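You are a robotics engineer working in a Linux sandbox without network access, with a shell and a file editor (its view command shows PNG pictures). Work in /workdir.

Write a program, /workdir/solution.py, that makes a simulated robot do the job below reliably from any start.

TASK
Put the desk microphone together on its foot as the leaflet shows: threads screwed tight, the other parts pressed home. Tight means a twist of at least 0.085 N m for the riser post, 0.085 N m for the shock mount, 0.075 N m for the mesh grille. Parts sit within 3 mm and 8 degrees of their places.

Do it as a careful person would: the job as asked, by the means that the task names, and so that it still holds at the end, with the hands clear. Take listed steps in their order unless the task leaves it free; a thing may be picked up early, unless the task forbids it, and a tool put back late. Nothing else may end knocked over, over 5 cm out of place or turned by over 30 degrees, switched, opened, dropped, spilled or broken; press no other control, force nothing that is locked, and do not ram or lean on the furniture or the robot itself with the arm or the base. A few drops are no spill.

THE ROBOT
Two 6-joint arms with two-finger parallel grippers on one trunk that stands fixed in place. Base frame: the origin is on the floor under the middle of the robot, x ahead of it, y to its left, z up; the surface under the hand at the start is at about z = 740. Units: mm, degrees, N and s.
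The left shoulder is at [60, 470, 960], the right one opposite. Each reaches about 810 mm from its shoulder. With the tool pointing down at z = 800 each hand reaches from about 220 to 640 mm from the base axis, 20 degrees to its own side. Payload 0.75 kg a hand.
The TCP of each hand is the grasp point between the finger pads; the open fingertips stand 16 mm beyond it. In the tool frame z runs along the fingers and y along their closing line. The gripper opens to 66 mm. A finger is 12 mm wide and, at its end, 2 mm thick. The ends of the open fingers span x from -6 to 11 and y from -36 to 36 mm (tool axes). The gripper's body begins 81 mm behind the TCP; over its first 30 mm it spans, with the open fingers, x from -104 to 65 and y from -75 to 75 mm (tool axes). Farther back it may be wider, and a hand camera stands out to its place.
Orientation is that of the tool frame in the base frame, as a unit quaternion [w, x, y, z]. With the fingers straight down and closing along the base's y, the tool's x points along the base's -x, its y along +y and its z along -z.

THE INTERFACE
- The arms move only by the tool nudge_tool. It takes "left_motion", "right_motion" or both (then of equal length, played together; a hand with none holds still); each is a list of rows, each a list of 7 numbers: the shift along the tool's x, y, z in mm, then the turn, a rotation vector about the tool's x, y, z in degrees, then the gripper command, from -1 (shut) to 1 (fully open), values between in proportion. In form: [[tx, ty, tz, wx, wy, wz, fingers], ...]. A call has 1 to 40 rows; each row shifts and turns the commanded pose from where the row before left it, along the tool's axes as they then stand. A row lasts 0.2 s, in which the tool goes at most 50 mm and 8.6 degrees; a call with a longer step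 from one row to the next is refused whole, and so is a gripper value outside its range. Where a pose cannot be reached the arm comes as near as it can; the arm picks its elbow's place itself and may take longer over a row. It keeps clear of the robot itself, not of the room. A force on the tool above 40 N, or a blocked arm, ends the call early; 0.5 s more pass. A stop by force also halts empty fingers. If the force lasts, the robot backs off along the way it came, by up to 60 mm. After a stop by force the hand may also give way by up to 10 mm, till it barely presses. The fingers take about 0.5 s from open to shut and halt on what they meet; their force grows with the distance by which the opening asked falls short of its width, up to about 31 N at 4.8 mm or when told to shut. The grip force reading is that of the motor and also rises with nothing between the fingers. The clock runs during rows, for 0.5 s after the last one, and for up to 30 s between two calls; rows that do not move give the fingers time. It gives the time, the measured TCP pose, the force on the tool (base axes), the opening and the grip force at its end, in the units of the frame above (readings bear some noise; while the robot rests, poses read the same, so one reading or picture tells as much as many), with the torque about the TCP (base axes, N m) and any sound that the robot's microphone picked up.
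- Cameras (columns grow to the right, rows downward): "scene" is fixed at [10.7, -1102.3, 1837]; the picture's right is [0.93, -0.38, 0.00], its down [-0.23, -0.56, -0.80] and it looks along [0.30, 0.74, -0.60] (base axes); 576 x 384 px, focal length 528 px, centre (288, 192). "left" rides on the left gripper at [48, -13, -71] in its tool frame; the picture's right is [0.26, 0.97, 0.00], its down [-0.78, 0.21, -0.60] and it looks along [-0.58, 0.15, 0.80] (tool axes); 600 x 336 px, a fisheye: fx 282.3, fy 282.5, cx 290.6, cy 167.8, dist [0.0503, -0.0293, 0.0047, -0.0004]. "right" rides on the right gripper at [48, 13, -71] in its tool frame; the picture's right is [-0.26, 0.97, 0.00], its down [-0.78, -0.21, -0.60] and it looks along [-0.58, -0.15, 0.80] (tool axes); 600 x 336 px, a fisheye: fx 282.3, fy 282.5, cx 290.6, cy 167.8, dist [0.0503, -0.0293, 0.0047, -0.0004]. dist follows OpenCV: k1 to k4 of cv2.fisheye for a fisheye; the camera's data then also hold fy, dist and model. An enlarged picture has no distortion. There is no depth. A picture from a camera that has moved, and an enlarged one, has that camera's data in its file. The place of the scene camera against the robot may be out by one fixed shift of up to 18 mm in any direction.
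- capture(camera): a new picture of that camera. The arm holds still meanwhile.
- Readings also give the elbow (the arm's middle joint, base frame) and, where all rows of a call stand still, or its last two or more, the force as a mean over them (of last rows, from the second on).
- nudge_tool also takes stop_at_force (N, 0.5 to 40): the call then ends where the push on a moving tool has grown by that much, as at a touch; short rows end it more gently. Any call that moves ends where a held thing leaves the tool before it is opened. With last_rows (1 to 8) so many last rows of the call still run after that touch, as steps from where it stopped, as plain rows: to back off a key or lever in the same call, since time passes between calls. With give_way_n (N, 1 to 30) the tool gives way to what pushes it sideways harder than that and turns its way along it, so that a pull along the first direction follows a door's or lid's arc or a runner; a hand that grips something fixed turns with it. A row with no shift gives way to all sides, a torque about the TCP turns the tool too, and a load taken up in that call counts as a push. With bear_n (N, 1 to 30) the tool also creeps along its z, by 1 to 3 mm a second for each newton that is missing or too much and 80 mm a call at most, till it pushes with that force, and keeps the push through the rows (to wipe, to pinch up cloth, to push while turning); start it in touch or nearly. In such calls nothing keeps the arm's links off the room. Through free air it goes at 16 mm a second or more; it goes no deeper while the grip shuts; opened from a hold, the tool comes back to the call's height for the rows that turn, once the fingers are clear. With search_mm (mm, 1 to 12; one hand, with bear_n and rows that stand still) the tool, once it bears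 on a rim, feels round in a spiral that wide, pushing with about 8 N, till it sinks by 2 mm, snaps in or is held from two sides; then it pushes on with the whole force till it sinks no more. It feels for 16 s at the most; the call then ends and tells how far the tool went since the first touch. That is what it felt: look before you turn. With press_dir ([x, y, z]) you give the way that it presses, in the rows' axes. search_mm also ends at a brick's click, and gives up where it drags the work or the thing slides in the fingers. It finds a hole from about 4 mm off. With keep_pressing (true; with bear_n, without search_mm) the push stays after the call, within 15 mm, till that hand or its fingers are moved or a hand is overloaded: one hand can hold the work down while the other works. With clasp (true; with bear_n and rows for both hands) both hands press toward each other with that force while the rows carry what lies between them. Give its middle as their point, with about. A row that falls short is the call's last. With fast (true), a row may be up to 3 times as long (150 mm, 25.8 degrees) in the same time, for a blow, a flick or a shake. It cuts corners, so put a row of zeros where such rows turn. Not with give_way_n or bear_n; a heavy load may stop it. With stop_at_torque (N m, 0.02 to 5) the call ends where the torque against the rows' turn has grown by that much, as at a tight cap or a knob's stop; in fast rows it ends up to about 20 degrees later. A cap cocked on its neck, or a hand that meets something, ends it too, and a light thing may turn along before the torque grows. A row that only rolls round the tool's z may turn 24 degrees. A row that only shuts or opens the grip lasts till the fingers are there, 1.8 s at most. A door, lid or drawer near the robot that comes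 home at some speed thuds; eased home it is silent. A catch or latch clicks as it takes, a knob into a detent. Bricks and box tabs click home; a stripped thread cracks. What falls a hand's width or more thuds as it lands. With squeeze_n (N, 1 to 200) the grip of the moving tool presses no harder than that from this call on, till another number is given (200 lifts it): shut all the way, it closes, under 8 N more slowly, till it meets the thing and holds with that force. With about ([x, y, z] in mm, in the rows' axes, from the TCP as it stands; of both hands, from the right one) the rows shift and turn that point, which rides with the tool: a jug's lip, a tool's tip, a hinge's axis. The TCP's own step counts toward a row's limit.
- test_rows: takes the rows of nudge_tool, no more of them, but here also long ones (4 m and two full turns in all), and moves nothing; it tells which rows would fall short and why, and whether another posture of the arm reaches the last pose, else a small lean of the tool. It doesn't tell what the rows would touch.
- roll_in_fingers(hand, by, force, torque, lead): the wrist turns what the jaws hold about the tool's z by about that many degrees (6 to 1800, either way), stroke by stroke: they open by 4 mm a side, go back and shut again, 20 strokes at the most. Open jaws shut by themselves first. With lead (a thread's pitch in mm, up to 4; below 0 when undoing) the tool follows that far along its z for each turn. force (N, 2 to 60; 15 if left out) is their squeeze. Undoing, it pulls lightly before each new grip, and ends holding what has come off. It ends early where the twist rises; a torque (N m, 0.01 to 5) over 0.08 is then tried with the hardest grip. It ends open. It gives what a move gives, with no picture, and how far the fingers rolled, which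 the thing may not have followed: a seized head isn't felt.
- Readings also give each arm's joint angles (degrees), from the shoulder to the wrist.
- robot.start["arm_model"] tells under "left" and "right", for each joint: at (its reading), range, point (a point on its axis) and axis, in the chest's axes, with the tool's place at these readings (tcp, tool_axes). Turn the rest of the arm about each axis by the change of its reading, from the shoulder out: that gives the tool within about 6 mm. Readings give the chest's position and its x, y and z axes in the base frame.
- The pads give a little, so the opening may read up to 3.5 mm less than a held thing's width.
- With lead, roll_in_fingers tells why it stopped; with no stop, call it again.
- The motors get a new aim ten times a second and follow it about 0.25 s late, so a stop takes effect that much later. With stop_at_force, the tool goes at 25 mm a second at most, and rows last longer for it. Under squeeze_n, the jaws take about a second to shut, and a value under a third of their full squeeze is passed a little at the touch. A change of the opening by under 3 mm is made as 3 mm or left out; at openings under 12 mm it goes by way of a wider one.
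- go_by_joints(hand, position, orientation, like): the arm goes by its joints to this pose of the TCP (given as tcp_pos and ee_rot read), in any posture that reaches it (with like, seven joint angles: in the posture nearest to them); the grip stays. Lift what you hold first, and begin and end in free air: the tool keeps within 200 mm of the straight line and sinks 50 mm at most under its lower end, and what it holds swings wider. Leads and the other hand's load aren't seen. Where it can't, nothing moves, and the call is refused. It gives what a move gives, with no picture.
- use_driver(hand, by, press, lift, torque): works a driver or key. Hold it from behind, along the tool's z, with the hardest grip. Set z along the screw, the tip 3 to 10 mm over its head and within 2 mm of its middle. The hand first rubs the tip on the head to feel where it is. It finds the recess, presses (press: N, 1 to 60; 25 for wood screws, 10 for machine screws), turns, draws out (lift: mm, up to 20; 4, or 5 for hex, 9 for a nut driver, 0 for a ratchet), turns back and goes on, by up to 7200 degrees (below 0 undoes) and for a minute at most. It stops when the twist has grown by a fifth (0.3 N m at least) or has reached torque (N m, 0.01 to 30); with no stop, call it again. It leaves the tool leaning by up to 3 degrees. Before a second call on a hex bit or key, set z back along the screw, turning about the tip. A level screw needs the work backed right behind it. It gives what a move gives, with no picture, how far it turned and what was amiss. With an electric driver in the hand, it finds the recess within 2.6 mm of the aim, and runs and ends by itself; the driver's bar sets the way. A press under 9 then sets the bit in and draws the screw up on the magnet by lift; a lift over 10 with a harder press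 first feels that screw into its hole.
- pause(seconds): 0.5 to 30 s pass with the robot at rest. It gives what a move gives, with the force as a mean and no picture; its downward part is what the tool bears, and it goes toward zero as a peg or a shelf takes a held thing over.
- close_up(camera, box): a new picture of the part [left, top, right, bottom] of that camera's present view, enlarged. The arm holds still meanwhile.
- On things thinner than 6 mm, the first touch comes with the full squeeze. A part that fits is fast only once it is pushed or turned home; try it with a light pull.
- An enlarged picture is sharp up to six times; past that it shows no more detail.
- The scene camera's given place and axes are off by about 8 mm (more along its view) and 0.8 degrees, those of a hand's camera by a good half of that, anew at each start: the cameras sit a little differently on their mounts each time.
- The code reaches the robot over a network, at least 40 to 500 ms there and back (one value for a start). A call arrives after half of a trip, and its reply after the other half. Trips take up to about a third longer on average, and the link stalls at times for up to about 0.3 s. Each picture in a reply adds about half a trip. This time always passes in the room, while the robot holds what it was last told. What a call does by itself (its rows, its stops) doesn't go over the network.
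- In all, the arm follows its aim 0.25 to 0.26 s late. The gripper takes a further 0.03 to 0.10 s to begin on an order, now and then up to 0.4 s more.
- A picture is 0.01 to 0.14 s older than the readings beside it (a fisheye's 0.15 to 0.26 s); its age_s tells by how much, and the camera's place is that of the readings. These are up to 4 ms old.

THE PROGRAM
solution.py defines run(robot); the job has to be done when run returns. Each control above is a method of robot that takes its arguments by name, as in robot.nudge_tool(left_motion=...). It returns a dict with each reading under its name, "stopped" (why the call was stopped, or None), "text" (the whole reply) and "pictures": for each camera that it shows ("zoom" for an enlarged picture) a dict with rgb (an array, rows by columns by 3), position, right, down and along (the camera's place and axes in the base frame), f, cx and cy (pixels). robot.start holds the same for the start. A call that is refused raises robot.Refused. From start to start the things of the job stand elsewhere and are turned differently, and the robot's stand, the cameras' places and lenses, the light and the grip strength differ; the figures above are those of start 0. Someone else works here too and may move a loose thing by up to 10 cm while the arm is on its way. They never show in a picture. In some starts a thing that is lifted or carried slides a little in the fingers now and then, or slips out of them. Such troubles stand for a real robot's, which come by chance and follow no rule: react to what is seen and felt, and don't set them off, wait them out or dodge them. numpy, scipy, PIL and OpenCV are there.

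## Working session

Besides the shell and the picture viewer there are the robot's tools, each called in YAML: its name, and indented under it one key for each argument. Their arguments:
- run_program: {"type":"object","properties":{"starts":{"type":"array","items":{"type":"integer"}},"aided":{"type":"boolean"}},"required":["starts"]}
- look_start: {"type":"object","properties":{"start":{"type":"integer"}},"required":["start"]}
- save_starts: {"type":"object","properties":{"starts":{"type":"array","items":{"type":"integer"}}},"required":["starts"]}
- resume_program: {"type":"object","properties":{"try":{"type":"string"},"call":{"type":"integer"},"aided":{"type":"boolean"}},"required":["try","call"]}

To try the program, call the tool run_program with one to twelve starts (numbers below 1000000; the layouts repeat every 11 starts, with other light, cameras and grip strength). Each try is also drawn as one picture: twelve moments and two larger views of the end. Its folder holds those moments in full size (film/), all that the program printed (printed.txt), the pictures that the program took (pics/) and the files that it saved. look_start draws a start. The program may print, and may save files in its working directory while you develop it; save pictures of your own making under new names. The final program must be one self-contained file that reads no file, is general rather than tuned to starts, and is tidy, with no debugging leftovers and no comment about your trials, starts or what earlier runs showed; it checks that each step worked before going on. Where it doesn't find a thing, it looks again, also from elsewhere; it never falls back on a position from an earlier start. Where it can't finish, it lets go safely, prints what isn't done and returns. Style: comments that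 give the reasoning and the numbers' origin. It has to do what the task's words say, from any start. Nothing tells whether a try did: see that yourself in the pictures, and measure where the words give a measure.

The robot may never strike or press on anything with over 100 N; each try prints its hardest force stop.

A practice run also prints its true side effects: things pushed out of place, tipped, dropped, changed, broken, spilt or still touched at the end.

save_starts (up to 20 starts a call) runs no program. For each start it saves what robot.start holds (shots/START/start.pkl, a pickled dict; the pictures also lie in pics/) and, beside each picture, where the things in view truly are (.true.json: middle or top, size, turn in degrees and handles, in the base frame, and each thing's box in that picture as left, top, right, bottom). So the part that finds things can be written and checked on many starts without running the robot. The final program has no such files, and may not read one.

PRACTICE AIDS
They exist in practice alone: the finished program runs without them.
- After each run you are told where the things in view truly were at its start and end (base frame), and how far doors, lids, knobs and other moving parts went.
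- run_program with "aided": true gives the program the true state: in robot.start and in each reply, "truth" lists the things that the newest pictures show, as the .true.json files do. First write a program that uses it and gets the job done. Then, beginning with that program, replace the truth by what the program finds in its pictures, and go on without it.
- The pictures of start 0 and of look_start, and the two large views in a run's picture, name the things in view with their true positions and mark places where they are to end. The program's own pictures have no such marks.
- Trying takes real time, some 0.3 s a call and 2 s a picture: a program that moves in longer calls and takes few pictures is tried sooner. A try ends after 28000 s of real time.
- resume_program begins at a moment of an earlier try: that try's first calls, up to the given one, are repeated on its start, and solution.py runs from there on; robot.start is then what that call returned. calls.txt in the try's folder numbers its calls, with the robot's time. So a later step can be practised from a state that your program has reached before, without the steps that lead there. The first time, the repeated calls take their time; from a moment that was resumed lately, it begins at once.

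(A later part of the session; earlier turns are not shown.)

```bash
cd /workdir; ls; ls src dev; wc -l src/*.py dev/*.py; cat build.sh; cat src/a_head.py src/b_arm.py
```

```text
__pycache__
build.sh
cal
dev
m.png
m_scene.png
mont.py
pics
runs
shots
showtruth.py
solution.py
src
start0
dev:
cached.py
e1.py
e2.py
e3.py
e4.py
e5.py
e6.py
e7.py
e8.py
grid0.py
gt.pkl
gt.py
kin0.py
lib0.py
log.py
m1.py
m2.py
m3.py
m4.py
ts.py
util.py
x.py
x13.py

src:
a_head.py
b_arm.py
c_board.py
d_shapes.py
e_fit.py
f_parts.py
g_search.py
h_plan.py
    89 src/a_head.py
   265 src/b_arm.py
   253 src/c_board.py
   154 src/d_shapes.py
    62 src/e_fit.py
    51 src/f_parts.py
   121 src/g_search.py
   205 src/h_plan.py
    11 dev/cached.py
    25 dev/e1.py
    28 dev/e2.py
    31 dev/e3.py
    50 dev/e4.py
    57 dev/e5.py
    18 dev/e6.py
    64 dev/e7.py
    58 dev/e8.py
    79 dev/grid0.py
    28 dev/gt.py
    32 dev/kin0.py
    37 dev/lib0.py
    29 dev/log.py
    35 dev/m1.py
    38 dev/m2.py
     9 dev/m3.py
     9 dev/m4.py
    15 dev/ts.py
    66 dev/util.py
    22 dev/x.py
    28 dev/x13.py
  1969 total
#!/bin/bash
# build.sh dev-files...
cd /workdir; for f in src/*.py "$@"; do cat $f; echo; echo; done > solution.py; python3 -m py_compile solution.py
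"""Puts the desk microphone together on its foot.

Units are mm, degrees, N and s. Poses are (position, rotation matrix) in the base frame.
"""
import collections
import functools
import itertools

import cv2
import numpy as np
from scipy import ndimage
from scipy.optimize import least_squares
from scipy.spatial.transform import Rotation

X, Y, UP = np.eye(3)
TOOL_DOWN = np.diag([-1.0, 1.0, -1.0])
TABLE_Z = 740.0                    # given; the calibration ties the hands to it through the board


class Trouble(Exception):
    """A step did not work out; it may be tried again after a new look."""


def norm(v):
    return np.linalg.norm(v, axis=-1)


def unit(v):
    v = np.asarray(v, float)
    return v / np.maximum(norm(v), 1e-9)[..., None]


def turn(vector):
    """Rotation matrix of a rotation vector in degrees."""
    x, y, z = np.radians(vector)
    a = np.sqrt(x * x + y * y + z * z) + 1e-12
    K = np.array([[0, -z, y], [z, 0, -x], [-y, x, 0]]) / a
    return np.eye(3) + np.sin(a) * K + (1 - np.cos(a)) * K @ K


def turn_of(R):
    return np.degrees(Rotation.from_matrix(R).as_rotvec())


def about_y(degrees):
    c, s = np.cos(np.radians(degrees)), np.sin(np.radians(degrees))
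    return np.array([[c, 0, s], [0, 1, 0], [-s, 0, c]])


def about_z(degrees):
    c, s = np.cos(np.radians(degrees)), np.sin(np.radians(degrees))
    return np.array([[c, -s, 0], [s, c, 0], [0, 0, 1]])


def angle_between(a, b):
    return np.degrees(np.arccos(np.clip(unit(a) @ unit(b), -1, 1)))


def bearing(v):
    return np.degrees(np.arctan2(v[1], v[0]))


def swing(a, b):
    """The shortest rotation that takes direction a to direction b."""
    axis = np.cross(a, b)
    if norm(axis) < 1e-9:
        axis = np.cross(a, X if abs(a[0]) < 0.9 else Y)
    return turn(unit(axis) * angle_between(a, b))


def frame(z, y):
    """Axes with this z and with y as near to the given one as may be."""
    z = unit(z)
    y = unit(y - z * (y @ z))
    return np.stack([np.cross(y, z), y, z], 1)


def compose(a, b):
    return a[0] + a[1] @ b[0], a[1] @ b[1]


def inverse(a):
    return -a[1].T @ a[0], a[1].T


def shifted(pose, by):
    return pose[0] + by, pose[1]


# ---------------------------------------------------------------------------------------------
# The arms
# ---------------------------------------------------------------------------------------------

# Link lengths and joint ranges as robot.start["arm_model"] gives them, less its idle third joint.
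UPPER_ARM = np.array([59.55, 0.0, 300.0])
FOREARM, HAND = 300.0, 199.7
JOINT_LOW = np.array([-175.0, -104, 2, -175, -105, -175])
JOINT_HIGH = np.array([175.0, 70, 178, 175, 126, 175])
STRAIGHT_ELBOW = 11.2              # the elbow's reading with the arm at full stretch

# How the soft joints behave, measured on this kind of arm: a joint moves only once its aim is
# FRICTION degrees ahead, and it yields by GIVE degrees for each N m that weight or a push puts on it.
FRICTION = np.array([0.17, 1.12, 0.22, 0.12, 0.2, 0.25])
GIVE = np.array([0.15, 0.16, 0.09, 0.9, 0.7, 0.9])
LINK_WEIGHTS = np.array([9.3, 3.8, 4.8, 8.3])      # N: upper arm, forearm, wrist, gripper

OPEN = 66.0                        # widest opening of the fingers

# A finger, measured with the other hand's camera: at each z of the tool, its span in x, and how
# far its inner and outer faces lie outside the pad.
FINGER = np.array([(16, -3, 9, 0, 2), (0, -7, 13, 0, 9), (-20, -14, 17, 0, 17), (-40, -21, 24, 0, 24),
                   (-58, -27, 35, 6, 28), (-80, -22, 24, 8, 28)], float)


def fingers(opening, grown=0.0):
    """Points on the edges of the two fingers in the tool frame, closer together toward the tips."""
    z = np.array([16, 12, 8, 4, 0, -5, -10, -16, -23, -31, -40, -49, -58, -69, -80.0])
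    low, high, inner, outer = (np.interp(-z, -FINGER[:, 0], column) for column in FINGER[:, 1:].T)
    one = np.vstack([np.stack([x, opening / 2 + y, z + grown * (z == 16)], 1)
                     for x in (low - grown, (low + high) / 2, high + grown) for y in (inner - grown, outer + grown)])
    return one, one * [1, -1, 1]


class Arm:
    """One arm, moved in true coordinates: its readings are corrected by calibrated offsets,
    and its aims lead the wanted path by the joints' sag and friction."""

    def __init__(self, robot, side):
        self.robot, self.side = robot, side
        self.sign = 1 if side == "right" else -1
        model = robot.start["arm_model"][side]
        self.shoulder = np.add(model["point"][1], np.round(robot.start["chest position"]))
        self.offset = np.zeros(6)          # true joint angles less their readings
        self.shift = np.zeros(3)           # true shoulder less the given one
        picture = robot.start["pictures"][side]
        self.given_mount = compose(inverse(self.forward(np.delete(model["at"], 2), given=True)),
                                   camera_pose(picture))
        self.mount = self.given_mount      # the camera in the tool frame
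        self.lean = np.zeros(6)            # which way each joint last strained against its friction
        self.trim = np.zeros(6)            # what the model of sag and friction leaves unexplained
        self.load = 0.0                    # weight of the thing held
        self.opening = OPEN
        self.aim = None                    # the commanded pose, once it is known
        self.take(robot.start)

    def chain(self, q, given=False):
        """Tool pose, and a point on and the direction of each joint's axis."""
        s = self.sign
        shoulder = self.shoulder if given else self.shoulder + self.shift
        waist = about_z(s * q[0])
        upper = waist @ about_y(q[1])
        elbow = shoulder + upper @ UPPER_ARM
        fore = upper @ about_y(q[2])
        wrist = elbow + FOREARM * fore[:, 2]
        rolled = fore @ about_z(s * q[3])
        R = rolled @ about_y(q[4]) @ about_z(s * q[5])
        points = np.array([shoulder, shoulder, elbow, wrist, wrist, wrist])
        axes = np.array([s * UP, waist[:, 1], waist[:, 1], s * fore[:, 2], rolled[:, 1], s * R[:, 2]])
        return (wrist + HAND * R[:, 2], R), points, axes

    def forward(self, q, given=False):
        return self.chain(q, given)[0]

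    def jacobian(self, q, point=(0, 0, 0)):
        """Shift of a point of the tool (mm) and turn of the tool (degrees) per degree of each joint."""
        (p, R), points, axes = self.chain(q)
        return np.vstack([np.radians(np.cross(axes, p + R @ point - points)).T, axes.T])

    def postures(self, pose, spare=4.0):
        """The true joint angles, elbow up, that reach a pose and keep clear of the joints' ends."""
        p, R = pose
        wrist = p - HAND * R[:, 2] - self.shoulder - self.shift
        a, d = norm(UPPER_ARM), norm(wrist)
        if not 150 < d < a + FOREARM - 2.5:      # the last 2.5 mm of stretch take 10 degrees of elbow
            return []
        heading = bearing(wrist)
        slope = np.degrees(np.arctan2(norm(wrist[:2]), wrist[2]))
        upper = slope - np.degrees(np.arccos((a * a + d * d - FOREARM ** 2) / (2 * a * d)))
        fore = slope + np.degrees(np.arccos((FOREARM ** 2 + d * d - a * a) / (2 * FOREARM * d)))
        M = (about_z(heading) @ about_y(fore)).T @ R
        found = []
        for k in (1, -1):
            q = np.array([self.sign * heading, upper - STRAIGHT_ELBOW, fore - upper + STRAIGHT_ELBOW,
                          self.sign * bearing(k * M[:, 2]), k * np.degrees(np.arccos(np.clip(M[2, 2], -1, 1))),
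                          self.sign * bearing([-k * M[2, 0], k * M[2, 1]])])
            if np.all(q - self.offset > JOINT_LOW + spare) and np.all(q - self.offset < JOINT_HIGH - spare):
                found.append(q)
        return found

    def nearest(self, pose, q):
        found = self.postures(pose)
        return min(found, key=lambda other: np.abs(other - q).max()) if found else None

    def read_joints(self, q, pose):
        """Joint readings are rounded to 0.1 degrees; the pose read with them sharpens them."""
        p, R = self.forward(q, given=True)
        weight = np.r_[[1 / 0.06] * 3, [1 / 0.05] * 3]
        A = np.vstack([self.jacobian(q) * weight[:, None], np.eye(6) / 0.05])
        b = np.r_[np.r_[pose[0] - p, turn_of(pose[1] @ R.T)] * weight, np.zeros(6)]
        return q + np.linalg.lstsq(A, b, rcond=None)[0]

    def take(self, reply):
        """Keeps the readings of a reply."""
        get = lambda name: reply[f"{self.side}_{name}"]
        w, x, y, z = get("ee_rot")
        pose = np.array(get("tcp_pos")), Rotation.from_quat([x, y, z, w]).as_matrix()
        self.reading = self.read_joints(np.delete(get("joint angles"), 2), pose)
        self.force = np.array(reply.get(f"{self.side}_mean force", get("force")))
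        self.torque = np.array(get("ft_torque"))
        self.width = get("gripper_width")
        return reply

    @property
    def q(self):
        return self.reading + self.offset

    @property
    def pose(self):
        return self.forward(self.q)

    def aim_for(self, q, push=(0, 0, 0)):
        """The commanded pose that brings the joints to q, or holds them there pushing with a force."""
        (p, R), points, axes = self.chain(q)
        shoulder, elbow, wrist = points[1:4]
        places = np.array([0.3 * shoulder + 0.7 * elbow, 0.65 * elbow + 0.35 * wrist,
                           0.13 * elbow + 0.87 * wrist, wrist + R @ [-12, 0, 73], p])
        forces = np.r_[LINK_WEIGHTS, self.load][:, None] * UP
        forces[-1] += push
        torque = [axes[j] @ np.cross(places[first:] - points[j], forces[first:]).sum(0) / 1000
                  for j, first in enumerate((0, 0, 1, 2, 3, 3))]
        aim = q - self.offset + GIVE * torque + FRICTION * self.lean + self.trim
        aim[2] = max(aim[2], STRAIGHT_ELBOW + 4)
        return self.forward(aim, given=True)

    def send(self, aims, **options):
        """Plays commanded poses, one a row, and more rows where a step would be too long."""
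        rows = []
        fingers = 2 * self.opening / OPEN - 1
        for p, R in aims:
            spin = turn_of(self.aim[1].T @ R)
            n = int(max(norm(p - self.aim[0]) / 48, norm(spin) / 8.4)) + 1
            for k in range(n):
                axes = self.aim[1] @ turn(spin * k / n)
                rows.append([float(v) for v in (*axes.T @ (p - self.aim[0]) / n, *spin / n, fingers)])
            self.aim = p, R
        for first in range(0, len(rows), 40):
            reply = self.take(self.robot.nudge_tool(**{f"{self.side}_motion": rows[first:first + 40]}, **options))
            if reply["stopped"] or "out of reach" in reply["text"]:
                self.lose_aim()
                raise Trouble(f"the {self.side} arm was stopped: {reply['stopped'] or 'out of reach'}")
        return reply

    def lose_aim(self):
        """After a stop or a built-in motion the robot aims to hold the arm where it stands."""
        self.lean, self.trim = np.zeros(6), np.zeros(6)
        self.aim = self.aim_for(self.q)

    def follow(self, path, free=True, rest=1, push=(0, 0, 0)):
        """Follows true joint angles, one set a row. In free air what is missed at the end trims
        later aims; in touch with something it must not, or the push would build up."""
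        aims, last = [], self.q
        for i, q in enumerate(path):
            lean = np.where(np.abs(q - last) > 0.035, np.sign(q - last), self.lean)
            if i == 0 and np.any(lean != self.lean):
                self.lean = lean                  # a row of its own takes up the friction
                aims.append(self.aim_for(last, push))
            self.lean = lean
            self.trim *= np.exp(-np.abs(q - last) / 20)      # a trim holds only nearby
            aims.append(self.aim_for(q, push))
            last = q
        reply = self.send(aims + aims[-1:] * rest)
        if free:
            self.trim = np.clip(self.trim + 0.6 * (last - self.q), -1.5, 1.5)      # the rest is chance
        return reply

    def line(self, goal, step=20.0, spin=6.0, start=None):
        """Joint angles along a straight line to a pose, or None where it can't be followed."""
        q = self.q if start is None else start
        p, R = self.forward(q)
        rotation = turn_of(R.T @ goal[1])
        n = int(max(norm(goal[0] - p) / step, norm(rotation) / spin)) + 1
        path = []
        for k in np.arange(1, n + 1) / n:
            after = self.nearest((p + k * (goal[0] - p), R @ turn(k * rotation)), q)
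            if after is None or np.abs(after - q).max() > 20:      # a jump: the wrist would flip
                return None
            path.append(after)
            q = after
        return path

    def move(self, goal, step=20.0, **options):
        path = self.line(goal, step)
        if path is None:
            raise Trouble(f"the {self.side} arm can't go straight to {goal[0].round()}")
        return self.follow(path, **options)

    def settle(self, goal, point=(0, 0, 0), within=1.0, tries=8):
        """Brings a point of the tool to where it would be at the goal, level more exactly than in
        height. Elbow and wrist move in jerks of 1 to 3 mm, so it takes some tries to land near."""
        wanted = self.nearest(goal, self.q)
        for _ in range(tries):
            p, R = self.pose
            miss = goal[0] + goal[1] @ point - p - R @ point
            if wanted is None or norm(miss[:2]) < within and abs(miss[2]) < 2 * within and norm(turn_of(goal[1] @ R.T)) < 1.5:
                break
            step = wanted - self.q
            step[np.abs(step) < [0, 0.15, 0, 0.5, 0.5, 0.7]] = 0      # near enough, if the others make up for it
            J = self.jacobian(self.q, point)[:2]
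            step[[0, 2]] += np.linalg.solve(J[:, [0, 2]].T @ J[:, [0, 2]] + np.eye(2), J[:, [0, 2]].T @ (miss[:2] - J @ step))
            self.follow([self.q + step])
        p, R = self.pose
        return goal[0] + goal[1] @ point - p - R @ point

    def jump(self, q):
        """Goes by the joints through free air, which also fixes the commanded pose anew."""
        self.lean, self.trim = np.sign(np.round(q - self.q)), np.zeros(6)
        p, R = self.aim_for(q)
        x, y, z, w = Rotation.from_matrix(R).as_quat()
        try:
            reply = self.robot.go_by_joints(hand=self.side, position=p.tolist(),
                                            orientation=[float(v) for v in (w, x, y, z)],
                                            like=np.insert(q - self.offset, 2, 0).tolist())
        except self.robot.Refused as refusal:
            raise Trouble(f"the {self.side} arm can't change its posture: {refusal}")
        self.aim = p, R
        if self.take(reply)["stopped"]:
            self.lose_aim()
            raise Trouble(f"the {self.side} arm was stopped: {reply['stopped']}")

    def wait(self, rows=2):
        return self.send([self.aim] * rows)

    def grip(self, opening, **options):
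        self.opening = float(np.clip(opening, 0, OPEN))
        self.send([self.aim] * 3, **options)
        return self.width

    def look(self, at=None, radius=60.0):
        """An enlarged picture, of what lies within a radius of a point or else of the view's middle."""
        box = [132, 0, 468, 336]
        if at is not None:
            lens = self.robot.start["pictures"][self.side]
            p, R = compose(self.pose, self.mount)
            ray = R.T @ (at - p)
            off_axis = np.radians(angle_between(ray, UP))      # near enough the fisheye's image height
            middle = [lens["cx"], lens["cy"]] + lens["f"] * off_axis * unit(ray[:2])
            half = np.clip(lens["f"] * np.arctan(radius / norm(ray)), 45, 168)
            u, v = np.clip(middle, half, [600 - half, 336 - half])
            box = [int(u - half), int(v - half), int(u + half), int(v + half)]
        picture = self.robot.close_up(camera=self.side, box=box)["pictures"]["zoom"]
        self.reading = self.read_joints(self.reading, compose(camera_pose(picture), inverse(self.given_mount)))
        return View(picture, compose(self.pose, self.mount), self)
```

```bash
cd /workdir; cat src/c_board.py src/d_shapes.py
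```

```text
# ---------------------------------------------------------------------------------------------
# Pictures, the board, and the calibration of the arms on its grid
# ---------------------------------------------------------------------------------------------

# The project board as measured in pictures: 250 x 500 mm, 8 mm thick, with a 20 mm grid drawn
# from its middle. Its own frame lies in the middle of its top, with y along the long side.
BOARD_HALF = np.array([125.0, 250.0])
BOARD_Z = TABLE_Z + 8
CELL = 20.0


def camera_pose(picture):
    u, _, v = np.linalg.svd(np.stack([picture["right"], picture["down"], picture["along"]], 1))
    return np.array(picture["position"], float), u @ v


def fill(mask, pixels):
    cv2.fillConvexPoly(mask, cv2.convexHull(np.clip(pixels, -2e4, 2e4).astype(np.int32)), 1)


class View:
    """A picture without distortion and the pose of its camera."""

    def __init__(self, picture, pose, arm=None):
        self.rgb, self.f, self.pose, self.arm = picture["rgb"], picture["f"], pose, arm
        self.centre = np.array([picture["cx"], picture["cy"]]) - 0.5
        self.size = np.array(self.rgb.shape[1::-1])
        self.distance = (pose[0][2] - BOARD_Z) / max(-pose[1][2, 2], 0.6)      # to what it shows, roughly
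        self.blur = None, None
        self.hidden = np.zeros(self.rgb.shape[:2], np.uint8)      # behind the hand's own fingers
        if arm:
            self.reading = arm.reading
            for finger in fingers(arm.width, grown=2.5):
                finger = finger[((finger - arm.mount[0]) @ arm.mount[1])[:, 2] > 8]
                fill(self.hidden, self.project(finger, arm.mount))

    @property
    def log(self):
        return np.log(self.rgb.astype(np.float32) + 8)      # in logs, light and shade only add

    def clues(self):
        return Clues(self)

    def project(self, points, pose=None):
        p, R = pose or self.pose
        local = (points - p) @ R
        return local[..., :2] / np.maximum(local[..., 2:], 1e-3) * self.f + self.centre

    def rays(self, pixels):
        """Directions of pixels in the camera's axes."""
        return np.concatenate([(pixels - self.centre) / self.f, np.ones(pixels.shape[:-1] + (1,))], -1)

    def shows(self, pixels, border=2):
        return np.all((pixels >= border) & (pixels <= self.size - 1 - border), -1)

    def free(self, pixels):
        return self.shows(pixels, 4) & (self.sample(self.hidden, pixels) == 0)

    def blurred(self, step):
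        """The picture in logs, fit to be read at steps of so many pixels."""
        level = int(np.round(np.log2(step)))
        if level != self.blur[0]:
            self.blur = level, cv2.GaussianBlur(self.log, (0, 0), 0.7 * 2 ** level)
        return self.blur[1]

    def sample(self, image, pixels):
        """Nearest values of an image; pixels outside take the border's."""
        u, v = np.moveaxis(np.clip(pixels + 0.5, 0, self.size - 1).astype(int), -1, 0)
        return image[v, u]


def outline_votes(view, camera, places):
    """For each place of the board's middle (camera in the board's axes), along how much of its
    outline the picture turns from the greyish board to the yellower wood."""
    smooth = cv2.GaussianBlur(view.log, (0, 0), 1.2)
    yellow = np.where(smooth.mean(-1) > np.log(55), smooth[..., 0] - smooth[..., 2], np.nan)
    points, outward = [], []
    for axis, side in itertools.product((0, 1), (-1, 1)):
        for along in np.arange(4 - BOARD_HALF[1 - axis], BOARD_HALF[1 - axis], 8):
            outward.append(side * np.eye(3)[axis])
            points.append(outward[-1] * BOARD_HALF[axis] + along * np.eye(3)[1 - axis])
    inside, outside = (view.project(places[:, None] + points + by * np.array(outward), camera) for by in (-4, 4))
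    step = view.sample(yellow, outside) - view.sample(yellow, inside)
    return ((step > 0.1) & (step < 0.7) & view.shows(inside) & view.shows(outside)).sum(1)


def find_board(view):
    """The board's pose in a picture of the scene camera, as good as that camera's: some 3 cm."""
    places = np.array([[x, y, BOARD_Z] for x in range(380, 760, 4) for y in range(-300, 300, 8)])
    best = 0, None
    for yaw in range(-12, 13, 3):
        R = about_z(yaw)
        votes = outline_votes(view, compose(inverse((np.zeros(3), R)), view.pose), places @ R)
        if votes.max() > best[0]:
            best = votes.max(), (places[votes.argmax()], R)
    return best[1] if best[0] >= 40 else None      # a fifth of the outline


def grid_points(view, camera):
    """Rays to points on the grid's faint lines, which coordinate each line fixes, and weights."""
    fine = 0.5
    x, y = np.meshgrid(*(np.arange(-half - 40, half + 40, fine) for half in BOARD_HALF), indexing="ij")
    plane = np.stack([x, y, 0 * x], -1)
    pixels = view.project(plane, camera).astype(np.float32)
    sharp = view.f * camera[0][2] / ((plane - camera[0]) ** 2).sum(-1) > 0.55      # pixels per mm
    grey = view.log.mean(-1)
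    soft = cv2.GaussianBlur(view.log, (0, 0), 1.5)
    clutter = ((ndimage.gaussian_gradient_magnitude(grey, 1.6) > 0.022) | (soft.mean(-1) < np.log(60))
               | (soft[..., 0] - soft[..., 2] < 0.05))          # edges, dark things, grey things
    clutter = ndimage.maximum_filter(clutter, 7)
    usable = ndimage.minimum_filter(view.shows(pixels) & sharp & ~view.sample(clutter, pixels), 7)
    flat = cv2.remap(grey, pixels, None, cv2.INTER_LINEAR)
    found = []
    for axis in (0, 1):
        # Lines are few grey levels above the grain, so they are smoothed along their length.
        ridge = -ndimage.gaussian_filter(flat, np.roll([1.3, 5], axis), order=np.roll([2, 0], axis))
        before, after = np.roll(ridge, 1, axis), np.roll(ridge, -1, axis)
        crest = usable & (ridge > 0.0012) & (ridge >= ndimage.maximum_filter1d(ridge, 21, axis))
        crest &= np.indices(crest.shape)[1 - axis] % 8 == 0
        exact = (before - after)[crest] / (2 * (before + after - 2 * ridge)[crest] - 1e-9) * fine
        rays = view.rays(view.project(plane[crest] + exact[:, None] * np.eye(3)[axis], camera))
        found.append((rays, np.full(len(rays), axis), np.minimum(ridge[crest] / 0.004, 1)))
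    return [np.concatenate(column) for column in zip(*found)]


def fit_grid(view, camera):
    """The camera's pose in the board's frame, up to whole cells, from a guess that may be 8 degrees
    out: the fit starts on a clear patch of grid and grows from it. None without enough grid."""
    rays, axis, weight = grid_points(view, camera)
    if len(rays) < 150:
        return None

    def on_board(change):
        p, directions = camera[0] + change[3:], rays @ (turn(change[:3]) @ camera[1]).T
        return (p - directions * (p[2] / directions[:, 2])[:, None])[:, :2]

    def across(change):
        return on_board(change)[np.arange(len(rays)), axis]

    spots = on_board(np.zeros(6))
    seeds = spots[::max(1, len(spots) // 150)]
    near = np.exp(-0.5 * (norm(seeds[:, None] - spots) / 22) ** 2)
    phase = weight * np.exp(2j * np.pi * across(np.zeros(6)) / CELL)
    waves = np.stack([near[:, axis == k] @ phase[axis == k] for k in (0, 1)], 1)
    promise = np.abs(waves).prod(1)
    prior = np.diag(1 / np.array([4, 4, 4, 30, 30, 10.0]) ** 2)
    best = 0, None
    for _ in range(3):
        seed = promise.argmax()
        promise *= norm(seeds - seeds[seed]) > 50
        first = np.r_[0, 0, 0, -np.angle(waves[seed]) * CELL / (2 * np.pi), 0]
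        change = first.copy()
        for radius, limit in np.repeat([(25, 4.5), (30, 3), (40, 3), (55, 2.3), (75, 2.3), (100, 2.3), (140, 1.8),
                                        (200, 1.5), (300, 1.5), (600, 1), (600, 0.75)], 2, 0):
            now = across(change)
            J = np.stack([(across(change + 0.01 * e) - now) / 0.01 for e in np.eye(6)], 1)
            miss = (now + CELL / 2) % CELL - CELL / 2
            w = weight * (norm(spots - seeds[seed]) < radius) * np.maximum(0, 1 - (miss / limit) ** 2) ** 2 / 0.09
            change -= np.linalg.solve(J.T @ (J * w[:, None]) + prior, J.T @ (w * miss) + prior @ (change - first))
        count = min(((np.abs(miss) < 0.4) & (axis == k)).sum() for k in (0, 1))
        if count > best[0]:
            best = count, (camera[0] + change[3:], turn(change[:3]) @ camera[1])
    return best[1] if best[0] >= 70 else None


def calibrate(arm, views, board):
    """Fits the arm's joint offsets and its camera's mount to pictures of the grid.
    Returns the board's pose as this arm finds it, and how many pictures agree with the fit."""
    seen = [(view, fit_grid(view, compose(inverse(board), view.pose))) for view in views]
    seen = [(view, camera) for view, camera in seen if camera is not None]
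    if len(seen) < 4:
        return board, 0
    # Offsets of joints 2 to 6 (the first one's goes into the board's pose), the mount's shift and
    # turn, the board's shift and turn; the spreads are those that the robot's description gives.
    spread = np.r_[[3.0] * 5, [4.0] * 3, [0.4] * 3, 50, 50, 1, 5]

    def apply(x):
        arm.offset = np.r_[0, x[:5]]
        arm.mount = arm.given_mount[0] + x[5:8], arm.given_mount[1] @ turn(x[8:11])
        return board[0] + x[11:14], board[1] @ about_z(x[14])

    def misses(x):
        to_board = inverse(apply(x))
        rows = []
        for view, camera in seen:
            p, R = compose(to_board, compose(arm.forward(view.reading + arm.offset), arm.mount))
            rows.append(np.r_[p - camera[0], turn_of(R @ camera[1].T)])
        return np.array(rows)

    def solve(x, sideways):
        cells = np.round(misses(x)[:, :2] / CELL) * CELL
        scale = np.array([sideways, sideways, 0.4, 0.06, 0.06, 0.06])
        scaled = lambda x: ((misses(x) - np.pad(cells, ((0, 0), (0, 4)))) / scale).ravel()
        # Large misses count less and less, so that one bad picture does not spoil the rest.
        return least_squares(lambda x: np.r_[np.arcsinh(scaled(x)), x / spread], x, x_scale=spread).x

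    # Tilt and height don't depend on which cell is which; they fix the offsets well enough to tell.
    x = solve(np.zeros(15), 1e4)
    phase = np.angle(np.exp(2j * np.pi * misses(x)[:, :2] / CELL).sum(0)) * CELL / (2 * np.pi)
    x[11:14] += apply(x)[1] @ np.r_[phase, 0]
    x = solve(solve(x, 2.0), 0.4)
    miss = misses(x)
    miss[:, :2] = (miss[:, :2] + CELL / 2) % CELL - CELL / 2
    agreeing = ((norm(miss[:, :3]) < 1.5) & (norm(miss[:, 3:]) < 0.3)).sum()
    # The board's outline tells the whole cells.
    board = apply(x)
    cells = CELL * np.array([[i, j, 0] for i in range(-5, 6) for j in range(-5, 6)])
    votes = 0
    for view in views:
        view.pose = compose(arm.forward(view.reading + arm.offset), arm.mount)
        votes = votes + outline_votes(view, compose(inverse(board), view.pose), cells)
    return shifted(board, board[1] @ cells[votes.argmax()]), agreeing


def join_arms(arms, boards):
    """Each arm found the board in a frame of its own. Returns the one pose of the board that puts
    both shoulders where they are given, and turns and shifts the arms to agree with it."""
    left, right = (board[1].T @ (arm.shoulder - board[0]) for arm, board in zip(arms, boards))
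    R = about_z(bearing(arms[0].shoulder - arms[1].shoulder) - bearing(left - right))
    p = (arms[0].shoulder + arms[1].shoulder - R @ (left + right)) / 2
    p[2] = BOARD_Z
    for arm, board, shoulder in zip(arms, boards, (left, right)):
        arm.offset[0] = arm.sign * bearing((R @ board[1].T)[:, 0])
        arm.shift = p + R @ shoulder - arm.shoulder
    return p, R


PARKED = np.array([-10.0, -20, 110, 0, 85, 0])      # beside the work, hand down, over the table

# Where the hand's camera looks for calibration, and how: the spot on the board (y toward the arm's
# own side), the tool's lean away from the shoulder and across that way, and its roll. Offsets show
# only in postures that differ; together the views also cover the arm's half of the board.
SURVEY = [(-70, 190, 0, 0, 0), (20, 200, 25, -20, 50), (-20, 130, 10, 25, 110), (40, 60, 35, 10, 40),
          (-60, 20, 15, -25, -10), (30, 90, 30, -10, -60), (-60, 130, -5, 15, -110), (-40, 60, 20, 20, -30)]


def survey_postures(arm, board):
    for x, y, outward, across, roll in SURVEY:
        spot = board[0] + board[1] @ [x, -arm.sign * y, 0]
        away = about_z(bearing(spot - arm.shoulder))
        for more in (0, 10, 20, 30):
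            R = away @ turn([arm.sign * across, -outward - more, 0]) @ about_z(arm.sign * roll) @ TOOL_DOWN
            sight = R @ arm.mount[1] @ unit([0, -0.25, 1])      # the free part of the picture
            # The TCP stays 150 mm over the board: well above the parts even with 35 mm of error.
            height = 150 + (R @ arm.mount[0])[2]
            p = spot + sight * height / sight[2] - R @ arm.mount[0]
            q = arm.nearest((p, R), PARKED)
            if q is not None and p[0] < board[0][0] + 60:
                yield q
                break


# ---------------------------------------------------------------------------------------------
# Shapes. Each tells how far points are from it, its surface, and its lines as an eye sees them.
# ---------------------------------------------------------------------------------------------

def spaced(a, b, step):
    """Points spread evenly between a and b, off the ends."""
    n = max(1, int(round(norm(np.subtract(b, a)) / step)))
    return a + np.subtract(b, a) * (np.arange(n)[:, None] + 0.5) / n


def around(r, h, angles):
    return np.stack(np.broadcast_arrays(r * np.cos(angles), r * np.sin(angles), h), -1)


def whole_turn(r, step):
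    return np.linspace(0, 2 * np.pi, max(6, int(2 * np.pi * r / step)), endpoint=False)


class Lathe:
    """A turned shape. Its profile runs from the bottom out and up to the top; a corner is
    (radius, height, whether it shows as a line, the material from there to the next)."""
    FINE, RIM = 0.25, 12.0           # mm: cell size and margin of the table of distances

    def __init__(self, *profile, place=(np.zeros(3), np.eye(3))):
        self.place = place
        self.corners = np.array([corner[:2] for corner in profile], float)
        self.sharp = [corner[2] for corner in profile]
        self.materials = [corner[3] for corner in profile]
        self.low = np.array([-self.corners[:, 0].max(), self.corners[:, 1].min()]) - self.RIM
        self.high = self.corners.max(0) + self.RIM
        solid = np.zeros(((self.high - self.low) / self.FINE + 1).astype(int)[::-1], np.uint8)
        section = np.vstack([self.corners, self.corners[::-1] * [-1, 1]])
        cv2.fillPoly(solid, [np.round((section - self.low) / self.FINE).astype(np.int32)], 1)
        self.table = self.FINE * (ndimage.distance_transform_edt(1 - solid) - ndimage.distance_transform_edt(solid))

    def sides(self):
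        for a, b, material in zip(self.corners, self.corners[1:], self.materials):
            yield a, b, unit([b[1] - a[1], a[0] - b[0]]), material

    def distance(self, points):
        x, y, h = np.moveaxis((points - self.place[0]) @ self.place[1], -1, 0)
        r = np.hypot(x, y)
        near_r, near_h = np.minimum(r, self.high[0]), np.clip(h, self.low[1], self.high[1])
        return (self.table[((near_h - self.low[1]) / self.FINE).astype(int), ((near_r - self.low[0]) / self.FINE).astype(int)]
                + np.hypot(r - near_r, h - near_h))

    def surface(self, step):
        for a, b, normal, material in self.sides():
            for r, h in spaced(a, b, step):
                angles = whole_turn(r, step)
                yield (around(r, h, angles) @ self.place[1].T + self.place[0],
                       around(*normal, angles) @ self.place[1].T, material)

    def outline(self, eye, step):
        eye = (eye - self.place[0]) @ self.place[1]
        found = []
        sides = list(self.sides())
        for before, after, sharp in zip(sides, sides[1:], self.sharp[1:]):
            # A blunt corner shows only where one of its sides faces the eye and the other does not.
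            r, h = after[0]
            angles = whole_turn(r, min(step, r / 2))
            points = around(r, h, angles)
            faces = [(around(*side[2], angles) * (eye - points)).sum(-1) > 0 for side in (before, after)]
            shows = (faces[0] | faces[1]) if sharp else (faces[0] != faces[1]) & (before[2] @ (after[1] - after[0]) < 0)
            found.append((points[shows], around(1, 0, angles[shows] + np.pi / 2)))
        for a, b, (outward, upward), _ in sides:
            # A side's limbs lie where the line of sight grazes it.
            cosine = (a[0] * outward + upward * (a[1] - eye[2])) / (outward * norm(eye[:2]) + 1e-9)
            if outward > 0.2 and abs(cosine) < 1:
                for angle in np.arctan2(eye[1], eye[0]) + np.arccos(cosine) * np.array([-1, 1]):
                    points = around(*spaced(a, b, step).T, angle)
                    found.append((points, np.tile(around(*unit(b - a), angle), (len(points), 1))))
        points, along = (np.vstack(column) @ self.place[1].T for column in zip(*found))
        return points + self.place[0], along


class Box:
    """A box between two corners. Blunt edges show only in its outline."""

    def __init__(self, low, high, material, sharp=True):
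        self.middle, self.half = np.add(low, high) / 2, np.subtract(high, low) / 2
        self.material, self.sharp = material, sharp

    def distance(self, points):
        beyond = np.abs(points - self.middle) - self.half
        return norm(np.maximum(beyond, 0)) + np.minimum(beyond.max(-1), 0)

    def surface(self, step):
        for axis, side in itertools.product(range(3), (-1, 1)):
            spans = [[side * half] if k == axis else spaced([-half], [half], step)[:, 0] for k, half in enumerate(self.half)]
            points = self.middle + np.array(list(itertools.product(*spans)))
            yield points, np.tile(side * np.eye(3)[axis], (len(points), 1)), self.material

    def outline(self, eye, step):
        found = [(np.zeros((0, 3)),) * 2]
        for axis, i, j in itertools.product(range(3), (-1, 1), (-1, 1)):
            faces = (np.roll([0, i, j], axis) * (eye - self.middle) > self.half).sum()
            if faces == 1 or faces == 2 and self.sharp:
                points = spaced(*(self.middle + self.half * np.roll([end, i, j], axis) for end in (-1, 1)), step / 2)
                found.append((points, np.tile(np.eye(3)[axis], (len(points), 1))))
        return tuple(np.vstack(column) for column in zip(*found))


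class Shape:
    """Pieces joined into one rigid thing. Its frame lies in the middle of its lower end, z up."""

    def __init__(self, *pieces, step=3.0):
        self.pieces, self.step = pieces, step
        patches = [patch for piece in pieces for patch in piece.surface(step)]
        self.points, self.normals = (np.vstack([patch[k] for patch in patches]) for k in (0, 1))
        self.materials = np.concatenate([[list(TONES).index(patch[2])] * len(patch[0]) for patch in patches])
        self.lumps = [np.vstack([patch[0] for patch in piece.surface(step)]) for piece in pieces]      # nearly convex
        self.middle = self.points.mean(0) * UP
        self.radius = norm(self.points - self.middle).max()
        self.height = self.points[:, 2].max()
        self.round = all(isinstance(piece, Lathe) for piece in pieces)
        self.known_aspects = {}

    def distance(self, points):
        return np.min([piece.distance(points) for piece in self.pieces], 0)

    def seen(self, points, eye):
        """Which points the shape itself does not hide."""
        march = np.geomspace(1.2, 2 * self.radius, 36)[:, None, None]
        return self.distance(points + march * unit(eye - points)).min(0) > -0.5

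    def outline(self, eye):
        points, along = (np.vstack(column) for column in zip(*(piece.outline(eye, self.step) for piece in self.pieces)))
        seen = self.seen(points, eye)
        return points[seen], along[seen]

    def aspect(self, down, side, count=36):
        """A few of the lines and faces that show from afar in a direction, about the shape's middle:
        points on the lines, points a bit farther along them, points on the faces, their materials."""
        if (down, side) not in self.known_aspects:
            eye = self.middle + about_z(side) @ about_y(down) @ (280 * UP)
            lines, along = self.outline(eye)
            facing = (unit(eye - self.points) * self.normals).sum(1)
            facing = np.where(facing > 0.3, facing * self.seen(self.points, eye), 0).cumsum()
            faces = np.searchsorted(facing, spaced([0], facing[-1:], facing[-1] / count)[:, 0])
            few = np.linspace(0, len(lines) - 1, count).astype(int)
            points = np.vstack([lines[few], lines[few] + along[few], self.points[faces]]) - self.middle
            self.known_aspects[down, side] = points, self.materials[faces]
        return self.known_aspects[down, side]

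    def aspects(self, axes, sights):
        """The aspects of many poses at once, in steps of 10 degrees. A round shape is first turned to face the eye."""
        x, y, z = np.einsum("nij,ni->jn", axes, sights)
        down, side = np.arccos(np.clip(z, -1, 1)), np.arctan2(y, x)
        if self.round:
            axes, side = axes @ Rotation.from_rotvec(side[:, None] * UP).as_matrix(), 0 * side
        cells, which = np.unique(np.degrees(down) // 10 * 12 + np.round(np.degrees(side) / 30) % 12, return_inverse=True)
        points, materials = zip(*(self.aspect(cell // 12 * 10 + 5, cell % 12 * 30) for cell in cells))
        return axes, np.array(points)[which], np.array(materials)[which]
```

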